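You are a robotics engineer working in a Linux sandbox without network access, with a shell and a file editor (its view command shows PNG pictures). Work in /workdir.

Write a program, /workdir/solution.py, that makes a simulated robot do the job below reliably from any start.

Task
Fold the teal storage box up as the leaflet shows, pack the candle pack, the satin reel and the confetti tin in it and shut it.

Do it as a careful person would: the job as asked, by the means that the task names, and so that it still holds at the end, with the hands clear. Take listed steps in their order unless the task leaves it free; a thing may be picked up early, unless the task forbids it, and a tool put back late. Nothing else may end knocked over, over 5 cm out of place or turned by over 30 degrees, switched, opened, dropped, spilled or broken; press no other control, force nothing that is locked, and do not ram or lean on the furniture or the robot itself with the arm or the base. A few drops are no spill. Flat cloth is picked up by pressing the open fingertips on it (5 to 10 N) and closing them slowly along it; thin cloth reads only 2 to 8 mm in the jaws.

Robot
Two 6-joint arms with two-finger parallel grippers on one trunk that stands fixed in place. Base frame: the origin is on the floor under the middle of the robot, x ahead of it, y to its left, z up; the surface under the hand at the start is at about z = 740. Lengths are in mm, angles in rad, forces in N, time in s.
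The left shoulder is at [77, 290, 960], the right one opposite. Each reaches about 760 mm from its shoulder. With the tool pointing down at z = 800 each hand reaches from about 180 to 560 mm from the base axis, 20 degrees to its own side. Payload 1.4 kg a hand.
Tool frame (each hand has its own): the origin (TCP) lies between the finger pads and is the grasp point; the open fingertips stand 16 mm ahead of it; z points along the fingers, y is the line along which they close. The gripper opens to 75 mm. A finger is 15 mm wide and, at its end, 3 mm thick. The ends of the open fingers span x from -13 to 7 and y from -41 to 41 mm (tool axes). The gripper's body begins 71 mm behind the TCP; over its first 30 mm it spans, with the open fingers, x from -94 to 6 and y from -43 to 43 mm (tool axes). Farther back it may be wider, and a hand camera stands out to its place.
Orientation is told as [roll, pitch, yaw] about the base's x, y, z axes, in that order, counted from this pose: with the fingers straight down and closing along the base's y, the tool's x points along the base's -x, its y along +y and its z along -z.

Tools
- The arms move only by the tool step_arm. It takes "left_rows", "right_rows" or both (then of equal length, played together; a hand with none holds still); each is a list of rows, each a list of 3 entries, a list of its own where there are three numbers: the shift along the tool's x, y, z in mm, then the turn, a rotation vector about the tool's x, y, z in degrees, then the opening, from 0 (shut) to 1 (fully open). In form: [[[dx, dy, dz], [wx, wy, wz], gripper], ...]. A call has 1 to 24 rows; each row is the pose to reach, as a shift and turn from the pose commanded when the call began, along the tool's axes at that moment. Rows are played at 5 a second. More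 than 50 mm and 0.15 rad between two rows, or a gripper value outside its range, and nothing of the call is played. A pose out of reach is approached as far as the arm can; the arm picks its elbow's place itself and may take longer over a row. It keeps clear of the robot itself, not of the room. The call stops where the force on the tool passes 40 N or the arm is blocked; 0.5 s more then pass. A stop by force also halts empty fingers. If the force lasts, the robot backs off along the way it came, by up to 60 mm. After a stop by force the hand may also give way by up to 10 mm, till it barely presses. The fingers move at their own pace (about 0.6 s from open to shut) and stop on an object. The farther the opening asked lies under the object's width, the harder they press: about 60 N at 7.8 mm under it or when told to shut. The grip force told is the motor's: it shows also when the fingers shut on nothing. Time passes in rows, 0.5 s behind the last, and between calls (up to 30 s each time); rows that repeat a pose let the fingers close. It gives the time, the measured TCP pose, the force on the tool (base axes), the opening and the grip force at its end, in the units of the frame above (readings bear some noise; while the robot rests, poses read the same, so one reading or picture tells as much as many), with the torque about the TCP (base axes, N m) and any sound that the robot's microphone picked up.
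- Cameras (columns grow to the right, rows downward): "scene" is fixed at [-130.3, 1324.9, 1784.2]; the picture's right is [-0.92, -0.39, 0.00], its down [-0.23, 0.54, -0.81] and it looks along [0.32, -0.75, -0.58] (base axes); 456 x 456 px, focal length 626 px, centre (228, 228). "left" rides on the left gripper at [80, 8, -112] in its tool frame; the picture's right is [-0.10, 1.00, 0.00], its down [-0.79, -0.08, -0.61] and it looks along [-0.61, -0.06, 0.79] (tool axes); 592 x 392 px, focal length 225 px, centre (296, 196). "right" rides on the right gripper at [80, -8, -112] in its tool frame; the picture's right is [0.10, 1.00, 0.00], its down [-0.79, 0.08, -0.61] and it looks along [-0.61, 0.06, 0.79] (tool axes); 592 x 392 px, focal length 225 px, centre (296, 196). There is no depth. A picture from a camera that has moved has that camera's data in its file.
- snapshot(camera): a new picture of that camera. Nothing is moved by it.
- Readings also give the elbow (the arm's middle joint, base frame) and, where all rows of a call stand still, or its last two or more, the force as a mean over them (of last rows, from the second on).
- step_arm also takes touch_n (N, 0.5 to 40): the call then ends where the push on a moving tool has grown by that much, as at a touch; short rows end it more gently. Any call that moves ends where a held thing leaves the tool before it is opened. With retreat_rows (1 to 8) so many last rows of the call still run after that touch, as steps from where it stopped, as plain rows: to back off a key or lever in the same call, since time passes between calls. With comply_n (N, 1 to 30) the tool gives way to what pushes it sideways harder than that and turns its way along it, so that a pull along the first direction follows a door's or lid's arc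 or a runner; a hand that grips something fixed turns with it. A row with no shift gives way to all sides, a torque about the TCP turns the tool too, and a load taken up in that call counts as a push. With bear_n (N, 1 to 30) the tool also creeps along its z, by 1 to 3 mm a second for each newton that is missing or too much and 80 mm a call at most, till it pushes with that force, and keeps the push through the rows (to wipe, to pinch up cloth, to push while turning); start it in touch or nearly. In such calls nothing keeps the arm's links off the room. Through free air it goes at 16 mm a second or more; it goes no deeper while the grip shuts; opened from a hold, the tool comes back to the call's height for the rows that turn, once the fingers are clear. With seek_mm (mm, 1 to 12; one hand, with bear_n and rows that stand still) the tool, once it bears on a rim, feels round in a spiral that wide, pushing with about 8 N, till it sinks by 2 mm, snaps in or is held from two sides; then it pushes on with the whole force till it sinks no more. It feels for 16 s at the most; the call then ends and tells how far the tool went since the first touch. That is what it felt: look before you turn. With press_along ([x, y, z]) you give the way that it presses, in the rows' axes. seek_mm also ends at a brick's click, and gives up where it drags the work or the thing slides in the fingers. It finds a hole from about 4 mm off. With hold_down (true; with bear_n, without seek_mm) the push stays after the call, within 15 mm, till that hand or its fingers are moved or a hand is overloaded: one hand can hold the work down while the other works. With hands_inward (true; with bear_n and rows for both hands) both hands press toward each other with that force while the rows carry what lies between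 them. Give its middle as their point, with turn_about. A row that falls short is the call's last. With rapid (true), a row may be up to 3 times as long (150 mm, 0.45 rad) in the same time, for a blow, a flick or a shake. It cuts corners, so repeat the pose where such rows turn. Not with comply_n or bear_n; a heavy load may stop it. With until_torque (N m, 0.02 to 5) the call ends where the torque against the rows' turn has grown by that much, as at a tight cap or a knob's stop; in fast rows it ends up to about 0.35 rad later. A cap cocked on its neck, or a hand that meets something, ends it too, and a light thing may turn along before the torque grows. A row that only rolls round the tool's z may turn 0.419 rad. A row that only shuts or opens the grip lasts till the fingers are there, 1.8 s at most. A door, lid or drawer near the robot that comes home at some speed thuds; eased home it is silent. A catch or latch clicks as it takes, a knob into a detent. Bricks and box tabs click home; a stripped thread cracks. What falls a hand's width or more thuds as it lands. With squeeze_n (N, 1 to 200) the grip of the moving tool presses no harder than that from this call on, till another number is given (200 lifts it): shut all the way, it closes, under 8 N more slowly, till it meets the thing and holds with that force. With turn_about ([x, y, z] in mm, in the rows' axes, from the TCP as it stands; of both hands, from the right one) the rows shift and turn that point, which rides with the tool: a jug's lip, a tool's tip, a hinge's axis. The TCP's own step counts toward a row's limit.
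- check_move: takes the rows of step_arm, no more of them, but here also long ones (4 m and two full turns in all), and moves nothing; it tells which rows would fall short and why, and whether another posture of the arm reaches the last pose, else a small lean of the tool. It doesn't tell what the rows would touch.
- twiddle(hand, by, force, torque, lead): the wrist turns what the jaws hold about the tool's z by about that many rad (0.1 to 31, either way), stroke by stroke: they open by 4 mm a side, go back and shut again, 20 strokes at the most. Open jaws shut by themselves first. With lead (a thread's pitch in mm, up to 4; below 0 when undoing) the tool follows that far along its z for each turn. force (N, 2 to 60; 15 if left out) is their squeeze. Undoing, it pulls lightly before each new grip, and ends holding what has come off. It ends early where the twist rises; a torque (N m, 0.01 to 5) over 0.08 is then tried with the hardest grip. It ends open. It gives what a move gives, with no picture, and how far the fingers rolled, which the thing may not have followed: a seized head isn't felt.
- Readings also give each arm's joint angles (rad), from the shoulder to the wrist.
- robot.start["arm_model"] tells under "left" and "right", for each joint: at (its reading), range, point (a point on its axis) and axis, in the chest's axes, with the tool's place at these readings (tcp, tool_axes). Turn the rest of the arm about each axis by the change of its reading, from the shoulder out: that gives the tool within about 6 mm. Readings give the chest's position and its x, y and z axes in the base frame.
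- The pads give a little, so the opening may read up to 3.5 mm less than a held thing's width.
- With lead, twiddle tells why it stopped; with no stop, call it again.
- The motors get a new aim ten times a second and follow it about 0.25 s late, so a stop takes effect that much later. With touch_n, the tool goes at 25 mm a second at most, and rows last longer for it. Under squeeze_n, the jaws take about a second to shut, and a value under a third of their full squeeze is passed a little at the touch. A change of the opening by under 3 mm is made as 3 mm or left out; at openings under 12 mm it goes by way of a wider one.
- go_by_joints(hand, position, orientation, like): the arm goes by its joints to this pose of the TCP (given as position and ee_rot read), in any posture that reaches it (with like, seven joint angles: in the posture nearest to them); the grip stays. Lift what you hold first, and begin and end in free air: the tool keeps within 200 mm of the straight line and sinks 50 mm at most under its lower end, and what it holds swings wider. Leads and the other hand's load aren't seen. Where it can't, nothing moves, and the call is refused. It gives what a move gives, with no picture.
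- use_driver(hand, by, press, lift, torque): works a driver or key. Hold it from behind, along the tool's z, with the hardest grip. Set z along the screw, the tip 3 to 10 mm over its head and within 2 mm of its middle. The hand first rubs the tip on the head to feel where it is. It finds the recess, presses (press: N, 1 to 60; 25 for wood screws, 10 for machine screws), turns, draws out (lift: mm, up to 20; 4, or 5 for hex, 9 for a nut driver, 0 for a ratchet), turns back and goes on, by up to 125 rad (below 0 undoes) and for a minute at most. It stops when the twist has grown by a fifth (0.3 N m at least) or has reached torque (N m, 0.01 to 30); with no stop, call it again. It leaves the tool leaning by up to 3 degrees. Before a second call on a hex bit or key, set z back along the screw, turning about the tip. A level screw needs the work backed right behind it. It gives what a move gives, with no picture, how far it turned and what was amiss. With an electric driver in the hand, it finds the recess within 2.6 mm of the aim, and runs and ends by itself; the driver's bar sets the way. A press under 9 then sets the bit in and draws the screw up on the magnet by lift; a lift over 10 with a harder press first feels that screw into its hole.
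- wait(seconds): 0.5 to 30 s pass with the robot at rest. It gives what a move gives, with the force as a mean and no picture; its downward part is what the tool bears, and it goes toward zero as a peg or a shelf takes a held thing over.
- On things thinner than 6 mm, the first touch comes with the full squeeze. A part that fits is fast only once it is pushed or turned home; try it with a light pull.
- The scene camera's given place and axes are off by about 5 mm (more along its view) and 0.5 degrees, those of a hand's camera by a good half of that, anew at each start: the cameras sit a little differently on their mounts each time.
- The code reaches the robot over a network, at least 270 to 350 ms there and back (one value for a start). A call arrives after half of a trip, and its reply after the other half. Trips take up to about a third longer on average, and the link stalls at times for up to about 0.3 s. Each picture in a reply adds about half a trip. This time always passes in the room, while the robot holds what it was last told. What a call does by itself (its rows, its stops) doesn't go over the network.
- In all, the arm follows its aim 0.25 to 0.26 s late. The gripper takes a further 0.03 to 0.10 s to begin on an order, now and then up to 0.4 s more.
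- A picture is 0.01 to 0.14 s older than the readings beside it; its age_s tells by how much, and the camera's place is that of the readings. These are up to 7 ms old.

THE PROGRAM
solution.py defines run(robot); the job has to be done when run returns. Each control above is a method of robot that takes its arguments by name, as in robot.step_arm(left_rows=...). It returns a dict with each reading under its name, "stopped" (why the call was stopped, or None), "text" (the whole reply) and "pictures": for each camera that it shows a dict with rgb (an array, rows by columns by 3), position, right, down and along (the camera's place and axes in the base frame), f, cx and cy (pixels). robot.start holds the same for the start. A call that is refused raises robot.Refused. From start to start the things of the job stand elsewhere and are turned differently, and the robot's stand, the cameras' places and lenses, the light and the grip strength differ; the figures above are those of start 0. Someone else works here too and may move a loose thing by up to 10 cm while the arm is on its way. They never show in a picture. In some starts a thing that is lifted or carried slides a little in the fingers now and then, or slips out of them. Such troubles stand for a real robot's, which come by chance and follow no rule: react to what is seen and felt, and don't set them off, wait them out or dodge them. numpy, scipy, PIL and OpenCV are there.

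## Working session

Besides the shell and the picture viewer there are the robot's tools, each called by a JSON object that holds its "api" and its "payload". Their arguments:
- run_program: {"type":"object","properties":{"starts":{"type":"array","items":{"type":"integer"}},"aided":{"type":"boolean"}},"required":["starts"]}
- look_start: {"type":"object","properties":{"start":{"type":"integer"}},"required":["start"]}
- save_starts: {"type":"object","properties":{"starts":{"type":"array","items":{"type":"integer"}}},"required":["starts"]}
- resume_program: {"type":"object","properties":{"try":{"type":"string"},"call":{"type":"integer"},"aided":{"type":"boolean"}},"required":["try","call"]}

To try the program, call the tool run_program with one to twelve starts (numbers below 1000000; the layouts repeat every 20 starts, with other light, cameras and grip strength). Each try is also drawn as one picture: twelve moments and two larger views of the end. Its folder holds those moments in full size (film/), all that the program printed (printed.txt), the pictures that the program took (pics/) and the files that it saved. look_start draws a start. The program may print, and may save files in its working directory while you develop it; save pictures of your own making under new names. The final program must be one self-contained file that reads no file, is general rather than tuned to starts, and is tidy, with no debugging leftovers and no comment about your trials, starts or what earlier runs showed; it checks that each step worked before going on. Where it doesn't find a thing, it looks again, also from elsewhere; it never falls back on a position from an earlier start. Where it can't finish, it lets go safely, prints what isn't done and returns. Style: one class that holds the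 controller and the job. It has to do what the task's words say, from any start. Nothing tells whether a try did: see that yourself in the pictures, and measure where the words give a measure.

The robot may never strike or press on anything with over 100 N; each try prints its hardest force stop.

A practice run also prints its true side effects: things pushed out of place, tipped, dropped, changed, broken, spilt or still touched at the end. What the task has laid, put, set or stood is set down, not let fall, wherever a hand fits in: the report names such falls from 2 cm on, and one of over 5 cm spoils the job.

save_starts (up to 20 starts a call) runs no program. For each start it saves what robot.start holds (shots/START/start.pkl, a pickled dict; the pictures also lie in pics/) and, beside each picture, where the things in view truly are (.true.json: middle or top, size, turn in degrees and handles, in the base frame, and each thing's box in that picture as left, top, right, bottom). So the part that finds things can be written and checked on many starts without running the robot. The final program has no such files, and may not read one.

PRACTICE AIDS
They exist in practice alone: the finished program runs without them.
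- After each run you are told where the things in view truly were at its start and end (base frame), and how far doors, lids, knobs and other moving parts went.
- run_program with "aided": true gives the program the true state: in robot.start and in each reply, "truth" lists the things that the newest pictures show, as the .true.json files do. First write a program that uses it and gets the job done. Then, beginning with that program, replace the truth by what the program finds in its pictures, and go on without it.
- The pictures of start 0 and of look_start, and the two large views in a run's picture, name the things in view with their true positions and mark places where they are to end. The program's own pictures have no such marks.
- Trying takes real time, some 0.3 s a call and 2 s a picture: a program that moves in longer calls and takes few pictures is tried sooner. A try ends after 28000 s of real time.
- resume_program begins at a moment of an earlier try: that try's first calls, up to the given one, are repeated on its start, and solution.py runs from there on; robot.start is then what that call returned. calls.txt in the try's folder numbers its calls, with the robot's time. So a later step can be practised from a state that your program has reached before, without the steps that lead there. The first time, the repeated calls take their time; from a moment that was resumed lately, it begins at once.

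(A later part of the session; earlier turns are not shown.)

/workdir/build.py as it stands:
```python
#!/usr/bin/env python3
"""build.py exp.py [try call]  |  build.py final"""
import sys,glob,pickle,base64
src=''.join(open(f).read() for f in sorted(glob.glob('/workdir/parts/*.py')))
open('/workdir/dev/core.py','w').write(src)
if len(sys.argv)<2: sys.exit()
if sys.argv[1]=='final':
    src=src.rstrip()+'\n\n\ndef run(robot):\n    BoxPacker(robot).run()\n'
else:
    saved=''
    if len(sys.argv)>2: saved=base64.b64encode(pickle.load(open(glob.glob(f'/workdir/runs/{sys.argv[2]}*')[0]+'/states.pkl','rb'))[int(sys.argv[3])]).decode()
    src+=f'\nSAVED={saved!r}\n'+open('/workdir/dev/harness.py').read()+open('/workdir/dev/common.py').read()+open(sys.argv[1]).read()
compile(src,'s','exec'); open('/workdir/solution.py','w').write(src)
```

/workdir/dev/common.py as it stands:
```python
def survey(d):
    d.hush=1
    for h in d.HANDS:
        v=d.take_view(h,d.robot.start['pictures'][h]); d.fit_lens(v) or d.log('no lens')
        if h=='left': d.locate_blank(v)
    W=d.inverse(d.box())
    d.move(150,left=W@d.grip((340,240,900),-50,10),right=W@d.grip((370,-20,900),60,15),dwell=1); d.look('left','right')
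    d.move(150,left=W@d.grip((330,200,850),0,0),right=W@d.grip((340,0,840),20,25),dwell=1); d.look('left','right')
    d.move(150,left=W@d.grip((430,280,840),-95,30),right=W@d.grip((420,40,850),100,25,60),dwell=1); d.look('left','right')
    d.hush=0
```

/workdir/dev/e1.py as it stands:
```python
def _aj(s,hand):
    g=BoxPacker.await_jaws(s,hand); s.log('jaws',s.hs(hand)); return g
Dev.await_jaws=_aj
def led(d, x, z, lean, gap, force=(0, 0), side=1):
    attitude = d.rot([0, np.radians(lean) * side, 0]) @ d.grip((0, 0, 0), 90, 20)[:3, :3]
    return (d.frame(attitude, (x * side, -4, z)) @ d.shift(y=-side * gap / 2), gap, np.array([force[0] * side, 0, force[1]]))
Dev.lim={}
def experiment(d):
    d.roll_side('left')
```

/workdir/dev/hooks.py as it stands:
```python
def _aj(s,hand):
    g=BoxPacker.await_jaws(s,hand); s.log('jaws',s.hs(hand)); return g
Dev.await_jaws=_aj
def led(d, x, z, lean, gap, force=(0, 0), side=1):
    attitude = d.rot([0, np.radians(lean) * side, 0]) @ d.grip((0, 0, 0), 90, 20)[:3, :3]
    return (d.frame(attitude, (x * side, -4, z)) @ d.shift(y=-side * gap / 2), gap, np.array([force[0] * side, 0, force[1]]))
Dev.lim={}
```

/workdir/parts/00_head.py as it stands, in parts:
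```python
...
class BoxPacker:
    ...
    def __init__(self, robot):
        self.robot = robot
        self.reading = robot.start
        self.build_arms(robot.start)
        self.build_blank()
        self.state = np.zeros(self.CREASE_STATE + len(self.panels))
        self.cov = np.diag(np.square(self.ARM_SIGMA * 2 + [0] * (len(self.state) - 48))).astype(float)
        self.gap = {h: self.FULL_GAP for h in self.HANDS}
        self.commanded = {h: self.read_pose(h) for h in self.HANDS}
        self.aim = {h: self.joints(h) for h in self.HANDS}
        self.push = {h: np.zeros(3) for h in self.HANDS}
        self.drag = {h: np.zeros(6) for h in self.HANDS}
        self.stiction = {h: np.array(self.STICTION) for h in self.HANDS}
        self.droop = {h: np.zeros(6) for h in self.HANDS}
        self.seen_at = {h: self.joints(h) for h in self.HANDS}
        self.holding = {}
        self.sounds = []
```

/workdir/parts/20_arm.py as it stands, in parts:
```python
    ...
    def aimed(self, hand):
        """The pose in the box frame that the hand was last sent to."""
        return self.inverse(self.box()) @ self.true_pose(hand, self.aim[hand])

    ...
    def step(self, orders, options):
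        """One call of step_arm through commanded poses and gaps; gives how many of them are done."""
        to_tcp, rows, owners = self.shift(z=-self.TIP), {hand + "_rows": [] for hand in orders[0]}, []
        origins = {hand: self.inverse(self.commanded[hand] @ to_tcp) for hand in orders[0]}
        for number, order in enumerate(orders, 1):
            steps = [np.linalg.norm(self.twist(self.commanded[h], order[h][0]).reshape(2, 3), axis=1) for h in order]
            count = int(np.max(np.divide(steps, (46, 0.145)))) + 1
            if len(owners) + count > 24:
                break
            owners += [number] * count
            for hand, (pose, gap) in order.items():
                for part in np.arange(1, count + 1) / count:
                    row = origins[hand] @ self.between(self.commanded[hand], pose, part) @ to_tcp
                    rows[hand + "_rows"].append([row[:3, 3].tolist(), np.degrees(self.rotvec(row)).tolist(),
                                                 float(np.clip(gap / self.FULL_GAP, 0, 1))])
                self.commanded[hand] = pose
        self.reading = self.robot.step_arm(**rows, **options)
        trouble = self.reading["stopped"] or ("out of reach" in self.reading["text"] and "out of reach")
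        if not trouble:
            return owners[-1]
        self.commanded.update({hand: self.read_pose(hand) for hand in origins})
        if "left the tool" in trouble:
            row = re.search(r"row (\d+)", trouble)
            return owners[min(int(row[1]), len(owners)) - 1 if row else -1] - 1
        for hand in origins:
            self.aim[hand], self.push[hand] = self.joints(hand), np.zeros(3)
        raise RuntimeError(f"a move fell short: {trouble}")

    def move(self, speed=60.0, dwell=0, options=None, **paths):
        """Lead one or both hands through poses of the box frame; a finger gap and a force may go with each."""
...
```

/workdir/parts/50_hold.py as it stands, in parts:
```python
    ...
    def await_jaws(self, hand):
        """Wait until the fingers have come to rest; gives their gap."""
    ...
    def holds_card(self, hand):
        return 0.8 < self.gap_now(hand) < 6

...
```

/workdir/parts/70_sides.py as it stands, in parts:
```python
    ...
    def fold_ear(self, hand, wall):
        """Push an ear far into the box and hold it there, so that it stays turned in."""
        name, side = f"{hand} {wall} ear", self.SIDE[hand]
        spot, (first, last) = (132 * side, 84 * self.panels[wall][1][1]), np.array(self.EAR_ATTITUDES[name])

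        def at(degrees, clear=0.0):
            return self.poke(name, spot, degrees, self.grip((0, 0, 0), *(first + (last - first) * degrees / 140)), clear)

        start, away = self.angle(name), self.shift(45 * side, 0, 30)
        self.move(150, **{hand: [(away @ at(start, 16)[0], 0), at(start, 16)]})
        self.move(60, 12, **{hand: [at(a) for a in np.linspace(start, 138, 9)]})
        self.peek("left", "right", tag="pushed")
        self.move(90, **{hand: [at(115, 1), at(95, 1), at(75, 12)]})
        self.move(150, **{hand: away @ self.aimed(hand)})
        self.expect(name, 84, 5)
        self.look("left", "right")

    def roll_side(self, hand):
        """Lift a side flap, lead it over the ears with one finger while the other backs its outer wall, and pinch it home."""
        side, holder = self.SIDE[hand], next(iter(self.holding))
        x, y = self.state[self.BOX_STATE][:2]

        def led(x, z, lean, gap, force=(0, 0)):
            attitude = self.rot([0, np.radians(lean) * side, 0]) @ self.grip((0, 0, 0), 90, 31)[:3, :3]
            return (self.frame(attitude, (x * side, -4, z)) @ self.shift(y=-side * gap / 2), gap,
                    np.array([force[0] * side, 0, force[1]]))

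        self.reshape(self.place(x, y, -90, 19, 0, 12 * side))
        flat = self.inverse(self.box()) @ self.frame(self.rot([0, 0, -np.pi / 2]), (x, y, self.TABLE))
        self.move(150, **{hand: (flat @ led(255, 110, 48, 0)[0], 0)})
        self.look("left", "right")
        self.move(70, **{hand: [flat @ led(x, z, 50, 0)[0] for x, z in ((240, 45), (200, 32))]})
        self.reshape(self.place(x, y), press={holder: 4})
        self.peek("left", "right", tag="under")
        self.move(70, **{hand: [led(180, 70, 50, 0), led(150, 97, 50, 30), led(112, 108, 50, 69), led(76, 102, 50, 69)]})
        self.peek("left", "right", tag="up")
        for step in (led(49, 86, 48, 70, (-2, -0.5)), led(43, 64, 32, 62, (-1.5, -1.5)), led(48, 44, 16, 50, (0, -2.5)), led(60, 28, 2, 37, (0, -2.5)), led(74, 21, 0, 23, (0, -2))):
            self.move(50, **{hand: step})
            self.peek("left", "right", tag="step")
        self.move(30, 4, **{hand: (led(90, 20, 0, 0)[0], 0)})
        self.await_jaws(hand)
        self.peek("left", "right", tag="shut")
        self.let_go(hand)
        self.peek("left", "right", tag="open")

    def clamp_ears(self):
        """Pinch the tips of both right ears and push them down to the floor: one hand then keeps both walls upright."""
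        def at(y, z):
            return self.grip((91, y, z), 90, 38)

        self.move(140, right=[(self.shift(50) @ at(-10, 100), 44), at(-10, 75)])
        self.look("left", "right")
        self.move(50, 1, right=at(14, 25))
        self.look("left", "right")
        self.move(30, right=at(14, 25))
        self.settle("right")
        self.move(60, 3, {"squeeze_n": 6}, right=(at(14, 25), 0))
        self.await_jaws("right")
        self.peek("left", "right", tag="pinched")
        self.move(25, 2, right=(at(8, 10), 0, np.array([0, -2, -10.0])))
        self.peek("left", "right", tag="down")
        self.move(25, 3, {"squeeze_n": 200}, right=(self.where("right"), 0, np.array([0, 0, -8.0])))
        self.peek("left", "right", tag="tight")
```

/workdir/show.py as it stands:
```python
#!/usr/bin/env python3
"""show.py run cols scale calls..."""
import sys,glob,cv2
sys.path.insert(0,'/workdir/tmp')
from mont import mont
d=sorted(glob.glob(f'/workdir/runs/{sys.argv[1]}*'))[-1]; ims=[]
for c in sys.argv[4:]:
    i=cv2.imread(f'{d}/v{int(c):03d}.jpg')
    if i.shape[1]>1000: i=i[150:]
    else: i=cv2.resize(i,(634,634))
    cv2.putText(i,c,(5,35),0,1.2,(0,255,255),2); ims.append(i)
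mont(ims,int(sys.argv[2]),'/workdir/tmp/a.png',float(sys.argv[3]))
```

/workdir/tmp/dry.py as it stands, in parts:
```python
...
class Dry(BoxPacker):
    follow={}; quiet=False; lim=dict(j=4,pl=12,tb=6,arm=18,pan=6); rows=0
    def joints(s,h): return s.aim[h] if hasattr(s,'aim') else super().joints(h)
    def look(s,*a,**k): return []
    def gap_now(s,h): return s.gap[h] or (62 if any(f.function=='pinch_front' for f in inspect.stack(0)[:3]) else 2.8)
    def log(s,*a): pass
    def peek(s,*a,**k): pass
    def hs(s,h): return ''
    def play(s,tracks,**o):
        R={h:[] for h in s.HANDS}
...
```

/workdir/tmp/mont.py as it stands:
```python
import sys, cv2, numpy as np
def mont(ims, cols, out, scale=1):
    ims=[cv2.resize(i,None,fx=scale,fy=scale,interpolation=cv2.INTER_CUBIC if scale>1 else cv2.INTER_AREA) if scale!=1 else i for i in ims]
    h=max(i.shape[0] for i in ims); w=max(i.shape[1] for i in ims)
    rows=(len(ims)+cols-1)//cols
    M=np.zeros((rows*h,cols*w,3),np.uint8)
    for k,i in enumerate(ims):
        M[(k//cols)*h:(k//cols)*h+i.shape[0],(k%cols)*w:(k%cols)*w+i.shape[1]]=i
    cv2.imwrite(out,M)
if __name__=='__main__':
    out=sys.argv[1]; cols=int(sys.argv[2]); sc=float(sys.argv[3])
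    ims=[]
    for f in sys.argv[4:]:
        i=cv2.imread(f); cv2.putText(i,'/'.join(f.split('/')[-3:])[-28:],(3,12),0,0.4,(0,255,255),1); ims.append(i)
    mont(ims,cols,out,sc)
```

View /workdir/tmp/a.png

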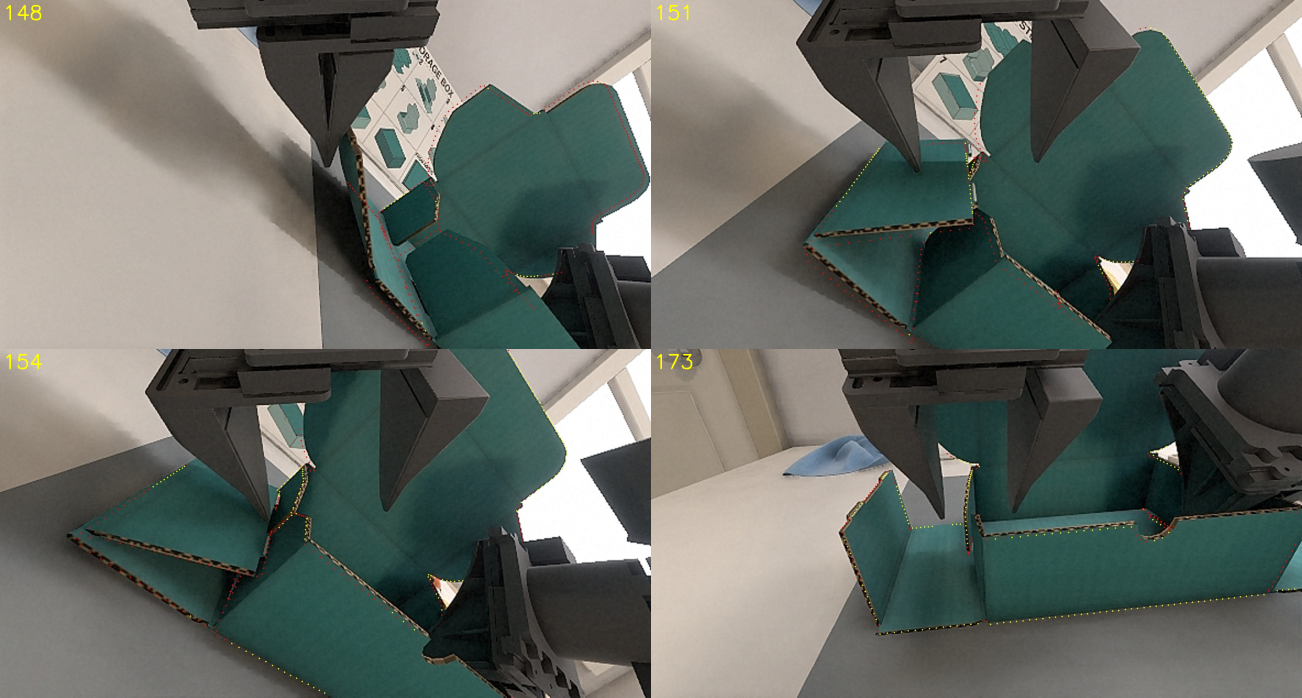

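```bash
cd /workdir && cat runs/049_start0/calls.txt | sed -n 140,152p | cut -c1-150; python3 - <<'EOF'
p='/workdir/dev/hooks.py'; s=open(p).read()
s=s.replace("90, 20)","90, 31)")
open(p,'w').write(s)
EOF
./B "for w in ((190,48,50,0),(180,70,50,0),(165,85,50,15),(150,97,50,30),(130,104,50,50),(112,108,50,69)):
    d.move(70,left=led(d,*w,side=-1)); d.peek('left',tag=str(w))" 049 149
```

```text
140 246.2 s snapshot
141 246.7 s snapshot
142 248.6 s step_arm
143 252.6 s step_arm
144 252.9 s snapshot
145 253.4 s snapshot
146 256.7 s step_arm
147 258.4 s step_arm
148 258.8 s snapshot
149 259.3 s snapshot
150 262.6 s step_arm
151 262.9 s snapshot
152 263.4 s snapshot
```

{"api": "resume_program", "payload": {"try": "049_start0", "call": 149, "aided": true}}

```text
start 0: the program ran to its end; ended at 272 s after 12 calls; force stops 0; side effects: box right front ear is still touched; box right back ear is still touched; box left inner is still touched; picture: runs/050_start0/film.png
truly, at the start (base frame, mm): teal storage box middle [388.0, 138.0, 741.0], turned -102.0 degrees; candle pack middle [543.0, -152.0, 753.0], turned -80.0 degrees; teal storage box inside top [392.0, 137.0, 743.0], turned -102.0 degrees; satin reel middle [448.0, -162.0, 754.0], turned -93.0 degrees; confetti tin middle [369.0, -172.0, 754.0], turned -73.0 degrees; parts tray middle [463.0, -161.0, 745.0], turned -83.0 degrees; teal storage box front wall middle [303.0, 156.0, 741.0], turned to 0.0 degrees (shut 90.0, open 0.0); teal storage box right inner wall middle [347.0, -49.0, 741.0], turned to 0.0 degrees (shut 90.0, open 0.0); teal storage box right front ear middle [280.0, 44.0, 741.0], turned to -0.0 degrees (shut 90.0, open 0.0); teal storage box right wall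 top middle [354.0, -17.0, 741.0], turned to 0.0 degrees (shut 90.0, open 0.0); teal storage box right outer wall middle [361.0, 16.0, 741.0], turned to -0.0 degrees (shut 90.0, open 0.0); teal storage box left front ear middle [329.0, 268.0, 741.0], turned to -0.0 degrees (shut 90.0, open 0.0); teal storage box right back ear middle [447.0, 7.0, 741.0], turned to 0.0 degrees (shut 90.0, open 0.0); teal storage box back wall middle [473.0, 119.0, 741.0], turned to -0.0 degrees (shut 90.0, open 0.0); teal storage box left outer wall middle [414.0, 259.0, 741.0], turned to -0.0 degrees (shut 90.0, open 0.0); teal storage box left wall top middle [421.0, 292.0, 741.0], turned to 0.0 degrees (shut 90.0, open 0.0)
truly, at the end (base frame, mm): teal storage box middle [387.0, 159.0, 744.0], turned -90.0 degrees; candle pack middle [543.0, -152.0, 753.0], turned -80.0 degrees; satin reel middle [448.0, -162.0, 754.0], turned -93.0 degrees; confetti tin middle [369.0, -172.0, 754.0], turned -73.0 degrees; teal storage box right front ear middle [354.0, 69.0, 772.0], turned to 90.8 degrees (shut 90.0, open 0.0); teal storage box right back ear middle [418.0, 68.0, 770.0], turned to 90.8 degrees (shut 90.0, open 0.0); teal storage box left inner wall middle [388.0, 270.0, 834.0], turned to 10.1 degrees (shut 90.0, open 0.0); teal storage box left wall top middle [388.0, 280.0, 803.0], turned to 37.8 degrees (shut 90.0, open 0.0); teal storage box right outer wall middle [386.0, 35.0, 742.0], turned to 1.5 degrees (shut 90.0, open 0.0); teal storage box left outer wall middle [388.0, 266.0, 773.0], turned to 60.5 degrees (shut 90.0, open 0.0); teal storage box right wall top middle [386.0, 1.0, 742.0], turned to 0.6 degrees (shut 90.0, open 0.0); teal storage box left front ear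 middle [355.0, 250.0, 776.0], turned to 86.1 degrees (shut 90.0, open 0.0); teal storage box left lid wing middle [442.0, 260.0, 862.0], turned to 0.4 degrees (shut 90.0, open 0.0); teal storage box left back ear middle [419.0, 249.0, 774.0], turned to 87.9 degrees (shut 90.0, open 0.0); teal storage box right inner wall middle [386.0, -32.0, 742.0], turned to 0.2 degrees (shut 90.0, open 0.0); teal storage box front wall middle [329.0, 158.0, 774.0], turned to 87.7 degrees (shut 90.0, open 0.0)
truly, parts that move: teal storage box front wall turns from 90 (shut) to 0 (open) degrees: 0 at the start, 0 to 89.1 on the way, 87.7 at the end; teal storage box right inner wall turns from 90 (shut) to 0 (open) degrees: 0 at the start, 0 to 0.2 on the way, 0.2 at the end; teal storage box right front ear turns from 90 (shut) to 0 (open) degrees: -0 at the start, -0 to 91.1 on the way, 90.8 at the end; teal storage box right wall top turns from 90 (shut) to 0 (open) degrees: 0 at the start, 0 to 0.6 on the way, 0.6 at the end; teal storage box right outer wall turns from 90 (shut) to 0 (open) degrees: -0 at the start, -0 to 10.5 on the way, 1.5 at the end; teal storage box left front ear turns from 90 (shut) to 0 (open) degrees: -0 at the start, -0 to 86.2 on the way, 86.1 at the end; teal storage box right back ear turns from 90 (shut) to 0 (open) degrees: 0 at the start, 0 to 91 on the way, 90.8 at the end; teal storage box back wall turns from 90 (shut) to 0 (open) degrees: -0 at the start, -0 to 92.4 on the way, 91.2 at the end
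```

```bash
cd /workdir && ./L 0 | sed 's/ | r \[.*//'; ./show.py 050 3 0.4 151 153 155 157 159 161
```

```text
/workdir/runs/050_start0
[151] (190, 48, 50, 0) box 387,157,744 y-91 t1 B=91 F=88 Li=14 Lo=6 Lt=21 Rbe=90 Rfe=90 Ro=1 | l [-196.8   -3.9   41.7] off[-6.8  0.1 -6.3] F[-4  1 -4] g0.0
[153] (180, 70, 50, 0) box 387,158,745 y-90 t2 B=91 F=88 Lfe=86 Li=15 Lo=9 Lt=36 Rbe=90 Rfe=90 Ro=2 | l [-182.    -6.1   61.6] off[-2.  -2.1 -8.4] F[-2  3 -5] g0.0
[155] (165, 85, 50, 15) box 387,158,745 y-90 t2 B=91 F=87 Lfe=86 Li=14 Lo=17 Lt=43 Rbe=90 Rfe=91 Ro=2 | l [-174.2   -6.4   69.7] off[-4.3 -2.4 -9.6] F[-3  1 -4] g15.0
[157] (150, 97, 50, 30) box 387,159,745 y-90 t2 F=87 Lfe=86 Li=12 Lo=32 Lt=40 Rbe=91 Rfe=91 Ro=2 | l [-164.7   -6.4   77.9] off[-5.1 -2.4 -7.6] F[-3  1 -2] g29.9
[159] (130, 104, 50, 50) box 387,159,744 y-90 t2 Lbe=87 Lfe=86 Li=10 Lo=48 Lt=38 Rbe=90 Rfe=91 Ro=1 | l [-151.6   -3.7   81.3] off[-5.5  0.3 -3.5] F[-3  1 -1] g49.7
[161] (112, 108, 50, 69) box 387,159,744 y-90 t1 Lbe=87 Lfe=86 Li=10 Lo=60 Lt=37 Rbe=90 Rfe=90 Ro=1 | l [-137.2   -4.1   80.2] off[-3.1 -0.1 -1.4] F[-4  2 -2] g68.9
[161] end 270.9 cpu 1
```

View /workdir/tmp/a.png

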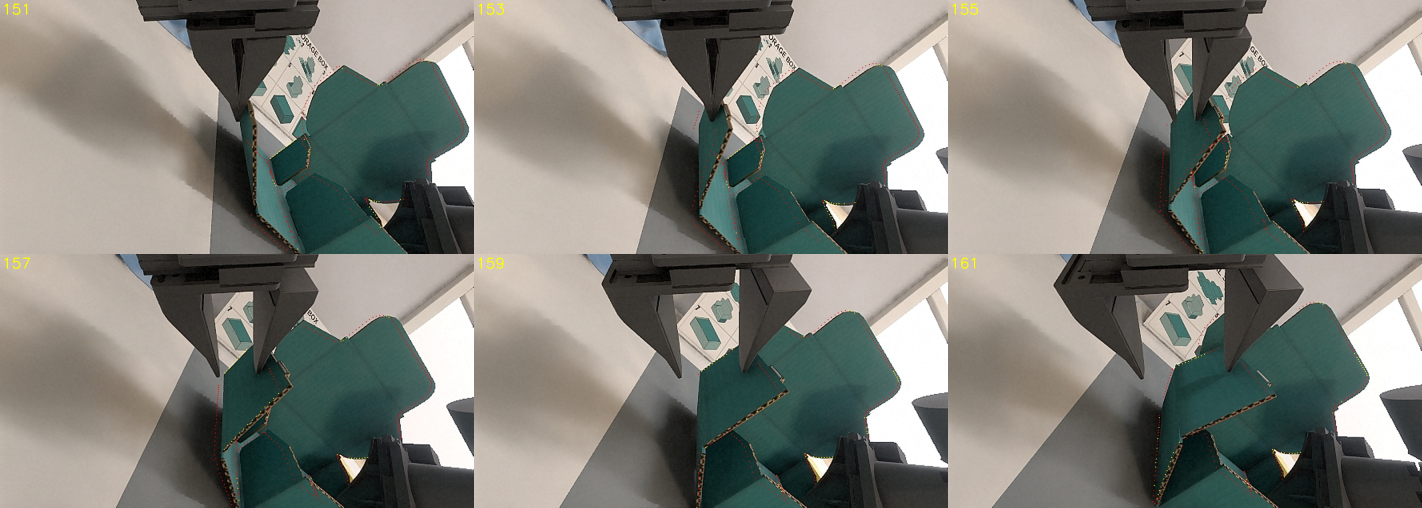

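```bash
cd /workdir && grep -h -E "under|\] up| step |shut|open" runs/03[4-9]*/log.txt runs/04[0-5]*/log.txt | sed 's/box [0-9,]* //; s/| l \[[^|]*//' | cut -c1-170 | tail -32
```

```text
[107] under y-91 t0 B=63 F=91 Lt=1 Rbe=75 Rfe=81 Ri=8 Ro=8 Rt=8 | r [199.4   1.4  15. ] off[ 0.9 -0.7 -1.7] F[ 3 -1  2] g0.0
[110] up y-91 t0 B=63 F=92 Lt=1 Rbe=90 Rfe=89 Ri=10 Ro=90 Rt=16 | r [99.6 -4.1 77.8] off[ 1.5 -0.1  2.3] F[ 3 -1  3] g68.9
[113] step y-91 t0 B=63 F=92 Lbe=-1 Lt=1 Rbe=96 Rfe=90 Ri=12 Ro=90 Rt=49 | r [70.1 -3.1 66.7] off[-1.4  0.9  8. ] F[ 7 -4  3] g69.1
[116] step y-90 t0 B=63 F=92 Lbe=-1 Lt=1 Rbe=99 Rfe=90 Ri=33 Ro=90 Rt=58 | r [68.1 -2.8 56.7] off[-1.9  1.2  5.3] F[ 7 -3  3] g54.6
[119] step y-90 t0 B=63 F=91 Lbe=-1 Lt=1 Rbe=95 Rfe=98 Ri=68 Ro=90 Rt=45 | r [70.8 -2.2 50.4] off[-2.8  1.8 14.2] F[ 7 -5  6] g44.7
[103] under y-90 t0 B=73 F=92 Lt=1 Rbe=83 Rfe=86 Ri=5 Ro=10 Rt=6 | r [201.1   0.3  14.6] off[ 0.2 -2.2 -1.4] F[ 2 -2  3] g0.0
[106] up y-90 t0 B=73 F=92 Lt=1 Rbe=91 Rfe=90 Ri=12 Ro=90 Rt=14 | r [101.   -4.4  77.2] off[ 2.8 -0.4  1.7] F[ 4 -3  3] g68.9
[109] step y-90 t0 B=73 F=92 Lt=1 Rbe=95 Rfe=90 Ri=12 Ro=90 Rt=50 | r [71.1 -4.5 65.3] off[-1.3 -0.5  5.3] F[ 6 -4  2] g68.9
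[112] step y-90 t0 B=73 F=92 Lt=1 Rbe=100 Rfe=90 Ri=26 Ro=90 Rt=63 | r [68.  -3.9 52.8] off[-1.3  0.1  5.2] F[ 8 -5  4] g62.3
[115] step y-90 t0 B=73 F=91 Lt=1 Rbe=96 Rfe=92 Ri=64 Ro=90 Rt=52 | r [70.5 -3.1 42.7] off[-1.6  0.9  5.6] F[ 6 -5  4] g49.9
[118] step y-90 t0 B=73 F=91 Lt=1 Rbe=93 Rfe=92 Ri=94 Ro=90 Rt=41 | r [75.7 -2.8 40.1] off[-2.8  1.2 12.8] F[1 0 1] g36.3
[121] step y-90 t0 B=74 F=91 Lt=1 Rbe=89 Rfe=89 Ri=110 Ro=89 Rt=37 | r [81.4 -2.6 38. ] off[-4.1  1.4 17. ] F[ 7 -6  7] g26.8
[126] shut y-90 t0 B=76 F=91 Lt=1 Rbe=89 Rfe=89 Ri=117 Ro=89 Rt=44 | r [86.3 -0.7 38.6] off[-3.7  3.3 18.6] F[-3  0  7] g17.4
[129] open y-90 t0 B=77 F=91 Lt=1 Rbe=83 Rfe=88 Ri=74 Ro=68 Rt=34 | r [ 91.6 -15.4  72.8] off[ 4.3  1.2 -7.9] F[-1  2 -1] g40.0
```

```bash
cd /workdir && ./B "for w in ((76,102,50,69),(49, 86, 48, 70, (-2, -0.5)),(43, 64, 32, 62, (-1.5, -1.5)),(48, 44, 16, 50, (0, -2.5)),(60, 28, 2, 37, (0, -2.5)),(74, 21, 0, 23, (0, -2))):
    d.move(50,left=led(d,*w,side=-1)); d.peek('left',tag=str(w[:2]))
d.move(30,4,left=(led(d,90,20,0,0,side=-1)[0],0)); d.await_jaws('left'); d.peek('left',tag='shut')
d.let_go('left'); d.peek('left',tag='open')" 050 161
```

```text
(no output)
```

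{"api": "resume_program", "payload": {"try": "050_start0", "call": 161, "aided": true}}

```text
start 0: the program ran to its end; ended at 291 s after 17 calls; force stops 0; side effects: box right front ear is still touched; box right back ear is still touched; picture: runs/051_start0/film.png
truly, at the start (base frame, mm): teal storage box middle [388.0, 138.0, 741.0], turned -102.0 degrees; candle pack middle [543.0, -152.0, 753.0], turned -80.0 degrees; teal storage box inside top [392.0, 137.0, 743.0], turned -102.0 degrees; satin reel middle [448.0, -162.0, 754.0], turned -93.0 degrees; confetti tin middle [369.0, -172.0, 754.0], turned -73.0 degrees; parts tray middle [463.0, -161.0, 745.0], turned -83.0 degrees; teal storage box front wall middle [303.0, 156.0, 741.0], turned to 0.0 degrees (shut 90.0, open 0.0); teal storage box right inner wall middle [347.0, -49.0, 741.0], turned to 0.0 degrees (shut 90.0, open 0.0); teal storage box right front ear middle [280.0, 44.0, 741.0], turned to -0.0 degrees (shut 90.0, open 0.0); teal storage box right wall top middle [354.0, -17.0, 741.0], turned to 0.0 degrees (shut 90.0, open 0.0); teal storage box right outer wall middle [361.0, 16.0, 741.0], turned to -0.0 degrees (shut 90.0, open 0.0); teal storage box left front ear middle [329.0, 268.0, 741.0], turned to -0.0 degrees (shut 90.0, open 0.0); teal storage box right back ear middle [447.0, 7.0, 741.0], turned to 0.0 degrees (shut 90.0, open 0.0); teal storage box back wall middle [473.0, 119.0, 741.0], turned to -0.0 degrees (shut 90.0, open 0.0); teal storage box left outer wall middle [414.0, 259.0, 741.0], turned to -0.0 degrees (shut 90.0, open 0.0); teal storage box left wall top middle [421.0, 292.0, 741.0], turned to 0.0 degrees (shut 90.0, open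 0.0)
truly, at the end (base frame, mm): teal storage box middle [388.0, 156.0, 742.0], turned -91.0 degrees; candle pack middle [543.0, -152.0, 753.0], turned -80.0 degrees; satin reel middle [448.0, -162.0, 754.0], turned -93.0 degrees; confetti tin middle [369.0, -172.0, 754.0], turned -73.0 degrees; teal storage box right front ear middle [354.0, 66.0, 772.0], turned to 90.4 degrees (shut 90.0, open 0.0); teal storage box right back ear middle [418.0, 66.0, 770.0], turned to 90.5 degrees (shut 90.0, open 0.0); teal storage box left wall top middle [389.0, 246.0, 803.0], turned to 78.4 degrees (shut 90.0, open 0.0); teal storage box right outer wall middle [387.0, 32.0, 742.0], turned to 0.9 degrees (shut 90.0, open 0.0); teal storage box left front ear middle [356.0, 246.0, 772.0], turned to 89.5 degrees (shut 90.0, open 0.0); teal storage box left inner wall middle [389.0, 242.0, 774.0], turned to 100.7 degrees (shut 90.0, open 0.0); teal storage box left outer wall middle [389.0, 249.0, 772.0], turned to 89.7 degrees (shut 90.0, open 0.0); teal storage box right wall top middle [386.0, -2.0, 742.0], turned to 0.6 degrees (shut 90.0, open 0.0); teal storage box left lid wing middle [444.0, 259.0, 858.0], turned to 0.4 degrees (shut 90.0, open 0.0); teal storage box right inner wall middle [386.0, -35.0, 743.0], turned to 0.2 degrees (shut 90.0, open 0.0); teal storage box front wall middle [330.0, 156.0, 772.0], turned to 87.4 degrees (shut 90.0, open 0.0); teal storage box back wall middle [444.0, 155.0, 772.0], turned to 90.8 degrees (shut 90.0, open 0.0)
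truly, parts that move: teal storage box front wall turns from 90 (shut) to 0 (open) degrees: 0 at the start, 0 to 88.6 on the way, 87.4 at the end; teal storage box right inner wall turns from 90 (shut) to 0 (open) degrees: 0 at the start, 0 to 0.2 on the way, 0.2 at the end; teal storage box right front ear turns from 90 (shut) to 0 (open) degrees: -0 at the start, -0 to 91.1 on the way, 90.4 at the end; teal storage box right wall top turns from 90 (shut) to 0 (open) degrees: 0 at the start, 0 to 0.6 on the way, 0.6 at the end; teal storage box right outer wall turns from 90 (shut) to 0 (open) degrees: -0 at the start, -0 to 2.5 on the way, 0.9 at the end; teal storage box left front ear turns from 90 (shut) to 0 (open) degrees: -0 at the start, -0 to 90 on the way, 89.5 at the end; teal storage box right back ear turns from 90 (shut) to 0 (open) degrees: 0 at the start, 0 to 91 on the way, 90.5 at the end; teal storage box back wall turns from 90 (shut) to 0 (open) degrees: -0 at the start, -0 to 92 on the way, 90.8 at the end
```

```bash
cd /workdir && ./L 0 | sed 's/ | r \[.*//'; ./show.py 051 3 0.4 163 165 167 169 171 173
```

```text
/workdir/runs/051_start0
[163] (76, 102) box 387,159,743 y-90 t1 F=87 Lbe=89 Lfe=88 Li=10 Lo=82 Lt=37 Rbe=90 Rfe=90 Ro=1 | l [-98.7  -4.   77.4] off[-0.5  0.   1.8] F[-3  2 -1] g68.9
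[165] (49, 86) box 388,158,742 y-91 t1 F=87 Lbe=90 Lfe=90 Li=13 Lo=90 Lt=52 Rbe=90 Rfe=90 Ro=1 | l [-73.8  -3.5  62.5] off[-1.4  0.5  2.5] F[-3  0  4] g68.9
[167] (43, 64) box 388,157,742 y-91 t0 F=87 Lbe=90 Lfe=90 Li=12 Lo=90 Lt=79 Rbe=90 Rfe=90 | l [-69.8  -2.2  49.2] off[-0.5  1.8  1.7] F[-2  1  0] g62.0
[169] (48, 44) box 388,157,741 y-91 t0 F=87 Lbe=90 Lfe=90 Li=18 Lo=90 Lt=99 Rbe=90 Rfe=90 | l [-72.1  -2.4  37. ] off[-0.1  1.6 -0.2] F[-1  1  0] g49.7
[171] (60, 28) box 388,157,741 y-91 t0 B=90 F=87 Lbe=90 Lfe=90 Li=43 Lo=90 Lt=99 Rbe=90 Rfe=90 | l [-77.1  -2.8  27.6] off[1.4 1.2 0.3] F[-1 -1  4] g36.1
[173] (74, 21) box 388,157,741 y-91 t0 F=87 Lbe=89 Lfe=89 Li=60 Lo=90 Lt=98 Rbe=90 Rfe=90 | l [-83.5  -2.5  22.6] off[2.  1.5 1.6] F[-1  0  6] g24.2
[175] jaws l [-89.6  -1.4  23. ] off[0.4 2.6 3. ] F[0 1 6] g8.6
[176] shut box 388,156,741 y-91 t0 F=87 Lbe=89 Lfe=89 Li=107 Lo=89 Lt=72 Rbe=90 Rfe=90 | l [-89.6  -1.4  23. ] off[0.4 2.6 3. ] F[0 1 6] g8.6
[178] open box 388,156,742 y-91 t0 F=87 Lbe=89 Lfe=89 Li=100 Lo=89 Lt=78 Rbe=90 Rfe=90 | l [-90.4 -23.6  61.7] off[-0.3  1.2  0.3] F[ 0  2 -2] g39.6
[178] end 290.0 cpu 1
```

View /workdir/tmp/a.png

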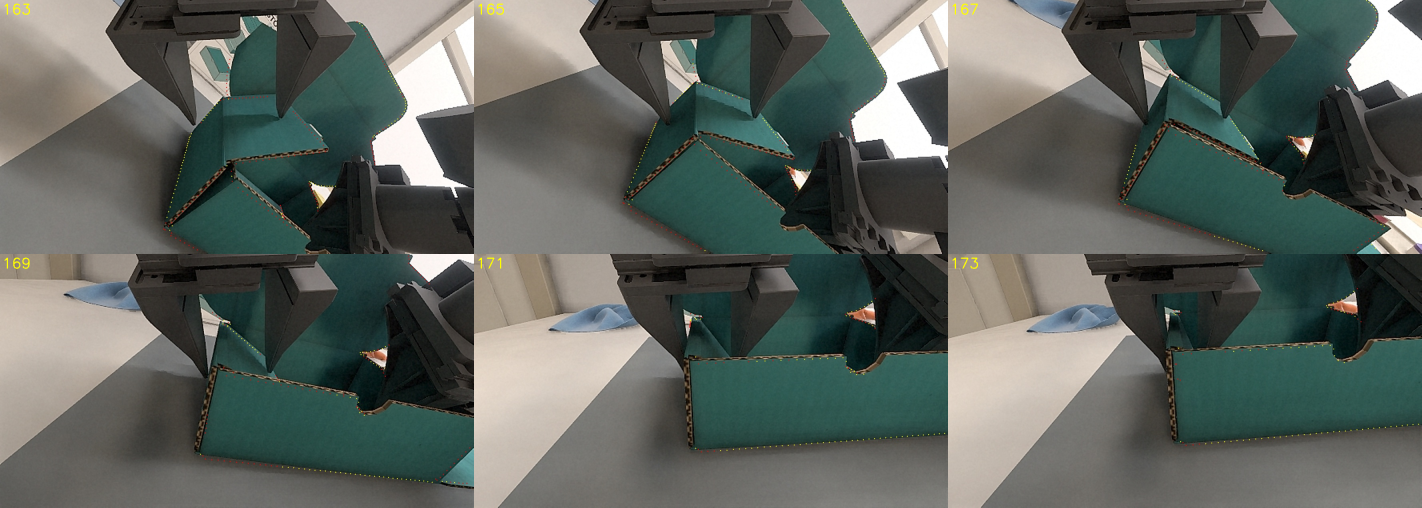

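```bash
cd /workdir && cat runs/051_start0/printed.txt | head; ./D "d.log({k:v for k,v in d.robot.start.items() if not k.startswith(('left_','right_','pictures','truth','arm_model','chest'))})
d.move(30,4,left=(d.where('left'),0,np.array([0,0,-12.0]))); d.peek('left',tag='press'); d.log(d.reading['text'])
d.let_go('left')
d.move(120,left=[(d.grip((-110,-25,110),90,20),75),(d.grip((-150,-25,110),150,20),75)]); d.peek('left')
" 051 176
```

```text
<module>: l j3 30@1 pl 15 tb 55 pan -1 Lt/fing@0 arm 56
<module>: l j3 35@0 pl 52 tb 113 pan 0 tuck/fing@2 arm 39
```

```bash
cd /workdir && ./D "d.log({k:v for k,v in d.robot.start.items() if not k.startswith(('left_','right_','pictures','truth','arm_model','chest','text'))})
v=[(d.grip((-130,-45,100),90,25),75),(d.grip((-150,-45,100),170,5),75),(d.grip((-115,-15,85),170,0),75)]
d.move(120,left=v); d.peek('left')
d.move(120,left=v[1::-1]+[(d.grip((-90,-30,75),90,31),40)]); d.move(60,left=[d.grip((-90,-4,25),90,31),(d.grip((-90,-4,25),90,31),0)]); d.await_jaws('left')
d.move(30,4,left=(d.where('left'),0,np.array([0,0,-15.0]))); d.log([l for l in d.reading['text'].split('\n') if not l.startswith(('left_','right_'))]); d.peek('left',tag='press')
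d.let_go('left'); d.move(120,left=v); d.peek('left')
" 051 178
```

```text
<module>: l j3 31@0 pl 42 tb 110 pan 3 Lw/fing@10 arm 12
<module>: l j3 31@0 pl 38 tb 60 pan -1 Lt/fing@3 arm 54
pause:play({hand: [(self.aim[hand l j3 32@0 pl 52 tb 60 pan -1 Lt/fing@0 arm 57
<module>: l j3 29@1 pl 6 tb 60 pan -1 Lt/fing@0 arm 57
<module>: l j3 31@0 pl 42 tb 112 pan 3 Lw/fing@10 arm 12
```

```bash
cd /workdir && sed -i 's/-15.0/-10.0/; s/(-115,-15,85),170,0/(-125,-15,85),170,0/' dev/e1.py && ./build.py dev/e1.py 051 178
```

```text
(no output)
```

{"api": "resume_program", "payload": {"try": "051_start0", "call": 178, "aided": true}}

```text
start 0: the program ran to its end; ended at 315 s after 10 calls; force stops 0; side effects: box right front ear is still touched; box right back ear is still touched; picture: runs/052_start0/film.png
truly, at the start (base frame, mm): teal storage box middle [388.0, 138.0, 741.0], turned -102.0 degrees; candle pack middle [543.0, -152.0, 753.0], turned -80.0 degrees; teal storage box inside top [392.0, 137.0, 743.0], turned -102.0 degrees; satin reel middle [448.0, -162.0, 754.0], turned -93.0 degrees; confetti tin middle [369.0, -172.0, 754.0], turned -73.0 degrees; parts tray middle [463.0, -161.0, 745.0], turned -83.0 degrees; teal storage box front wall middle [303.0, 156.0, 741.0], turned to 0.0 degrees (shut 90.0, open 0.0); teal storage box right inner wall middle [347.0, -49.0, 741.0], turned to 0.0 degrees (shut 90.0, open 0.0); teal storage box right front ear middle [280.0, 44.0, 741.0], turned to -0.0 degrees (shut 90.0, open 0.0); teal storage box right wall top middle [354.0, -17.0, 741.0], turned to 0.0 degrees (shut 90.0, open 0.0); teal storage box right outer wall middle [361.0, 16.0, 741.0], turned to -0.0 degrees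 (shut 90.0, open 0.0); teal storage box left front ear middle [329.0, 268.0, 741.0], turned to -0.0 degrees (shut 90.0, open 0.0); teal storage box right back ear middle [447.0, 7.0, 741.0], turned to 0.0 degrees (shut 90.0, open 0.0); teal storage box back wall middle [473.0, 119.0, 741.0], turned to -0.0 degrees (shut 90.0, open 0.0); teal storage box left outer wall middle [414.0, 259.0, 741.0], turned to -0.0 degrees (shut 90.0, open 0.0); teal storage box left wall top middle [421.0, 292.0, 741.0], turned to 0.0 degrees (shut 90.0, open 0.0)
truly, at the end (base frame, mm): teal storage box middle [388.0, 156.0, 741.0], turned -90.0 degrees; candle pack middle [543.0, -152.0, 753.0], turned -80.0 degrees; satin reel middle [448.0, -162.0, 754.0], turned -93.0 degrees; confetti tin middle [369.0, -172.0, 754.0], turned -73.0 degrees; teal storage box right front ear middle [354.0, 66.0, 772.0], turned to 90.5 degrees (shut 90.0, open 0.0); teal storage box right back ear middle [418.0, 66.0, 770.0], turned to 90.5 degrees (shut 90.0, open 0.0); teal storage box right outer wall middle [387.0, 32.0, 742.0], turned to 0.8 degrees (shut 90.0, open 0.0); teal storage box left wall top middle [388.0, 246.0, 803.0], turned to 81.5 degrees (shut 90.0, open 0.0); teal storage box right wall top middle [386.0, -2.0, 742.0], turned to 0.6 degrees (shut 90.0, open 0.0); teal storage box left lid wing middle [443.0, 260.0, 858.0], turned to 0.4 degrees (shut 90.0, open 0.0); teal storage box left outer wall middle [388.0, 249.0, 772.0], turned to 89.6 degrees (shut 90.0, open 0.0); teal storage box left front ear middle [355.0, 246.0, 772.0], turned to 89.5 degrees (shut 90.0, open 0.0); teal storage box left inner wall middle [388.0, 242.0, 774.0], turned to 97.8 degrees (shut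 90.0, open 0.0); teal storage box right inner wall middle [386.0, -35.0, 743.0], turned to 0.2 degrees (shut 90.0, open 0.0); teal storage box front wall middle [330.0, 156.0, 772.0], turned to 87.4 degrees (shut 90.0, open 0.0); teal storage box back wall middle [444.0, 155.0, 772.0], turned to 90.8 degrees (shut 90.0, open 0.0)
truly, parts that move: teal storage box front wall turns from 90 (shut) to 0 (open) degrees: 0 at the start, 0 to 87.8 on the way, 87.4 at the end; teal storage box right inner wall turns from 90 (shut) to 0 (open) degrees: 0 at the start, 0 to 0.2 on the way, 0.2 at the end; teal storage box right front ear turns from 90 (shut) to 0 (open) degrees: -0 at the start, -0 to 90.9 on the way, 90.5 at the end; teal storage box right wall top turns from 90 (shut) to 0 (open) degrees: 0 at the start, 0 to 0.6 on the way, 0.6 at the end; teal storage box right outer wall turns from 90 (shut) to 0 (open) degrees: -0 at the start, -0 to 1.5 on the way, 0.8 at the end; teal storage box left front ear turns from 90 (shut) to 0 (open) degrees: -0 at the start, -0 to 90 on the way, 89.5 at the end; teal storage box right back ear turns from 90 (shut) to 0 (open) degrees: 0 at the start, 0 to 90.8 on the way, 90.5 at the end; teal storage box back wall turns from 90 (shut) to 0 (open) degrees: -0 at the start, -0 to 90.9 on the way, 90.8 at the end
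```

```bash
cd /workdir && ./L 0 | sed 's/ | r \[.*//'; ./show.py 052 2 0.6 $(ls runs/052_start0/v*.jpg | sed 's/.*v\(.*\).jpg/\1/' | sed -n '1p;$p')
```

```text
/workdir/runs/052_start0
[178] {'stopped': None, 'time_s': 290.4, 'taken': ''}
[180]  box 388,156,742 y-91 t0 F=87 Lbe=89 Lfe=89 Li=100 Lo=89 Lt=79 Rbe=90 Rfe=90 | l [-125.   -16.6   85. ] off[ 0.  -1.6  0. ] F[ 0 -5  0] g74.8
[182] !! ['heard: click, click']
[183] jaws l [-90.5  -5.3  24. ] off[-0.5 -1.3 -1. ] F[ 0 -2  2] g8.6
[184] ['time_s: 306.9', "left joints allow a turn about the tool's z of: [1.222, -1.92]", 'chest position: [-0.2, -0.2, 960.1]', 'chest axes: [[1.0, 0.0, 0.0002], [0.0, 1.0, 0.0001], [-0.0002, -0.0001, 1.0]]']
[185] press box 388,156,741 y-91 t0 F=87 Lbe=89 Lfe=89 Li=99 Lo=90 Lt=81 Rbe=90 Rfe=90 | l [-90.6  -6.9  22.9] off[-0.1 -1.6 -1.1] F[-1 -2 10] g8.6
[188]  box 388,156,741 y-90 t0 F=87 Lbe=89 Lfe=89 Li=97 Lo=89 Lt=81 Rbe=90 Rfe=90 | l [-125.6  -15.9   84.4] off[-0.6 -0.9 -0.6] F[-1 -4  0] g74.8
[188] end 314.1 cpu 1
```

View /workdir/tmp/a.png

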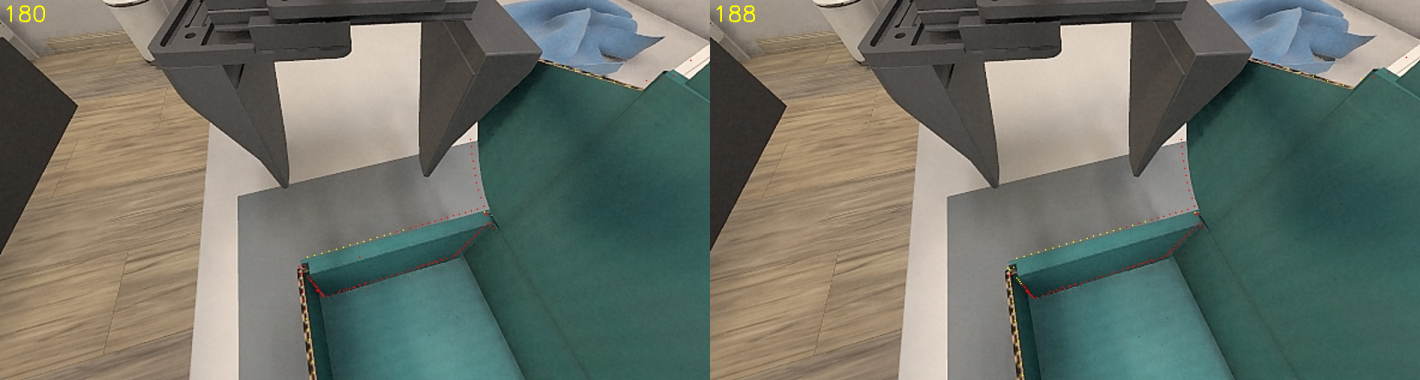

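```bash
cd /workdir && python3 - <<'EOF'
p='parts/70_sides.py'; s=open(p).read()
a=s.index("        self.peek(\"left\", \"right\", tag=\"under\")"); b=s.index('    def clamp_ears')
s=s[:a]+'''        self.peek(hand, tag="under")
        self.move(45, **{hand: [led(180, 70, 50, 0), led(150, 97, 50, 30), led(112, 108, 50, 69), led(76, 102, 50, 69)]})
        self.peek(hand, tag="up")
        self.clicks = 0
        self.move(50, **{hand: [led(49, 86, 48, 70, (-2, -0.5)), led(43, 64, 32, 62, (-1.5, -1.5)), led(48, 44, 16, 50, (0, -2.5)),
                                led(60, 28, 2, 37, (0, -2.5)), led(74, 21, 0, 23, (0, -2))]})
        self.peek(hand, tag="in")
        for _ in range(4):
            self.move(30, 4, **{hand: led(90, 22, 0, 0)})
            self.await_jaws(hand)
            self.peek(hand, tag="shut")
            if self.clicks >= 2:
                break
            self.move(30, 3, **{hand: (self.aimed(hand), 18)})
            self.peek(hand, tag="eased")
        self.holding[hand] = hand + " back ear"

'''+s[b:]
s=s.replace("np.linspace(start, 138, 9)","np.linspace(start, 148, 9)")
open(p,'w').write(s)
p='parts/50_hold.py'; s=open(p).read()
s=s.replace("return 0.8 < self.gap_now(hand) < 6","return 0.8 < self.gap_now(hand) < 11")
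open(p,'w').write(s)
p='parts/20_arm.py'; s=open(p).read()
s=s.replace('''        trouble = self.reading["stopped"]''','''        self.clicks += "".join(re.findall(r"heard: (.*)", self.reading["text"])).count("click")
        trouble = self.reading["stopped"]''')
open(p,'w').write(s)
p='parts/00_head.py'; s=open(p).read()
s=s.replace("self.sounds = []","self.clicks = 0")
open(p,'w').write(s)
EOF
echo "Dev.clicks=0" >> dev/hooks.py; sed -i 's/follow={}; quiet=False/clicks=0; follow={}; quiet=False/' tmp/dry.py
N=30 ./D "d.holding['left']='left back ear'
d.let_go('right'); d.move(120,right=d.shift(60,0,30)@d.aimed('right')); d.peek('left','right'); d.look('left','right')
d.roll_side('right')" 052 185
```

```text
reshape:move(60, 1, **{hand: [(self l j3 30@0 pl 31 tb 55 pan -1 Lt/fing@2 arm 129
roll_side:move(70, **{hand: [flat @ l r j3 28@1 pl 53 tb 42 pan 1 Ri/fing@4 arm 275
reshape:move(60, 1, **{hand: [(self l j3 31@0 pl 40 tb 57 pan -1 Lt/fing@2 arm 254
roll_side:move(30, 4, **{hand: led(90 r j4 58@0 pl 55 tb 57 pan -1 Rfe/fing@1 arm 47
pause:play({hand: [(self.aim[hand r j4 59@0 pl 57 tb 57 pan -1 Rfe/fing@0 arm 48
roll_side:move(30, 3, **{hand: (self. r j4 59@0 pl 57 tb 57 pan 3 Rfe/fing@0 arm 48
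roll_side:move(30, 4, **{hand: led(90 r j4 59@0 pl 57 tb 57 pan -1 Rfe/fing@1 arm 48
```

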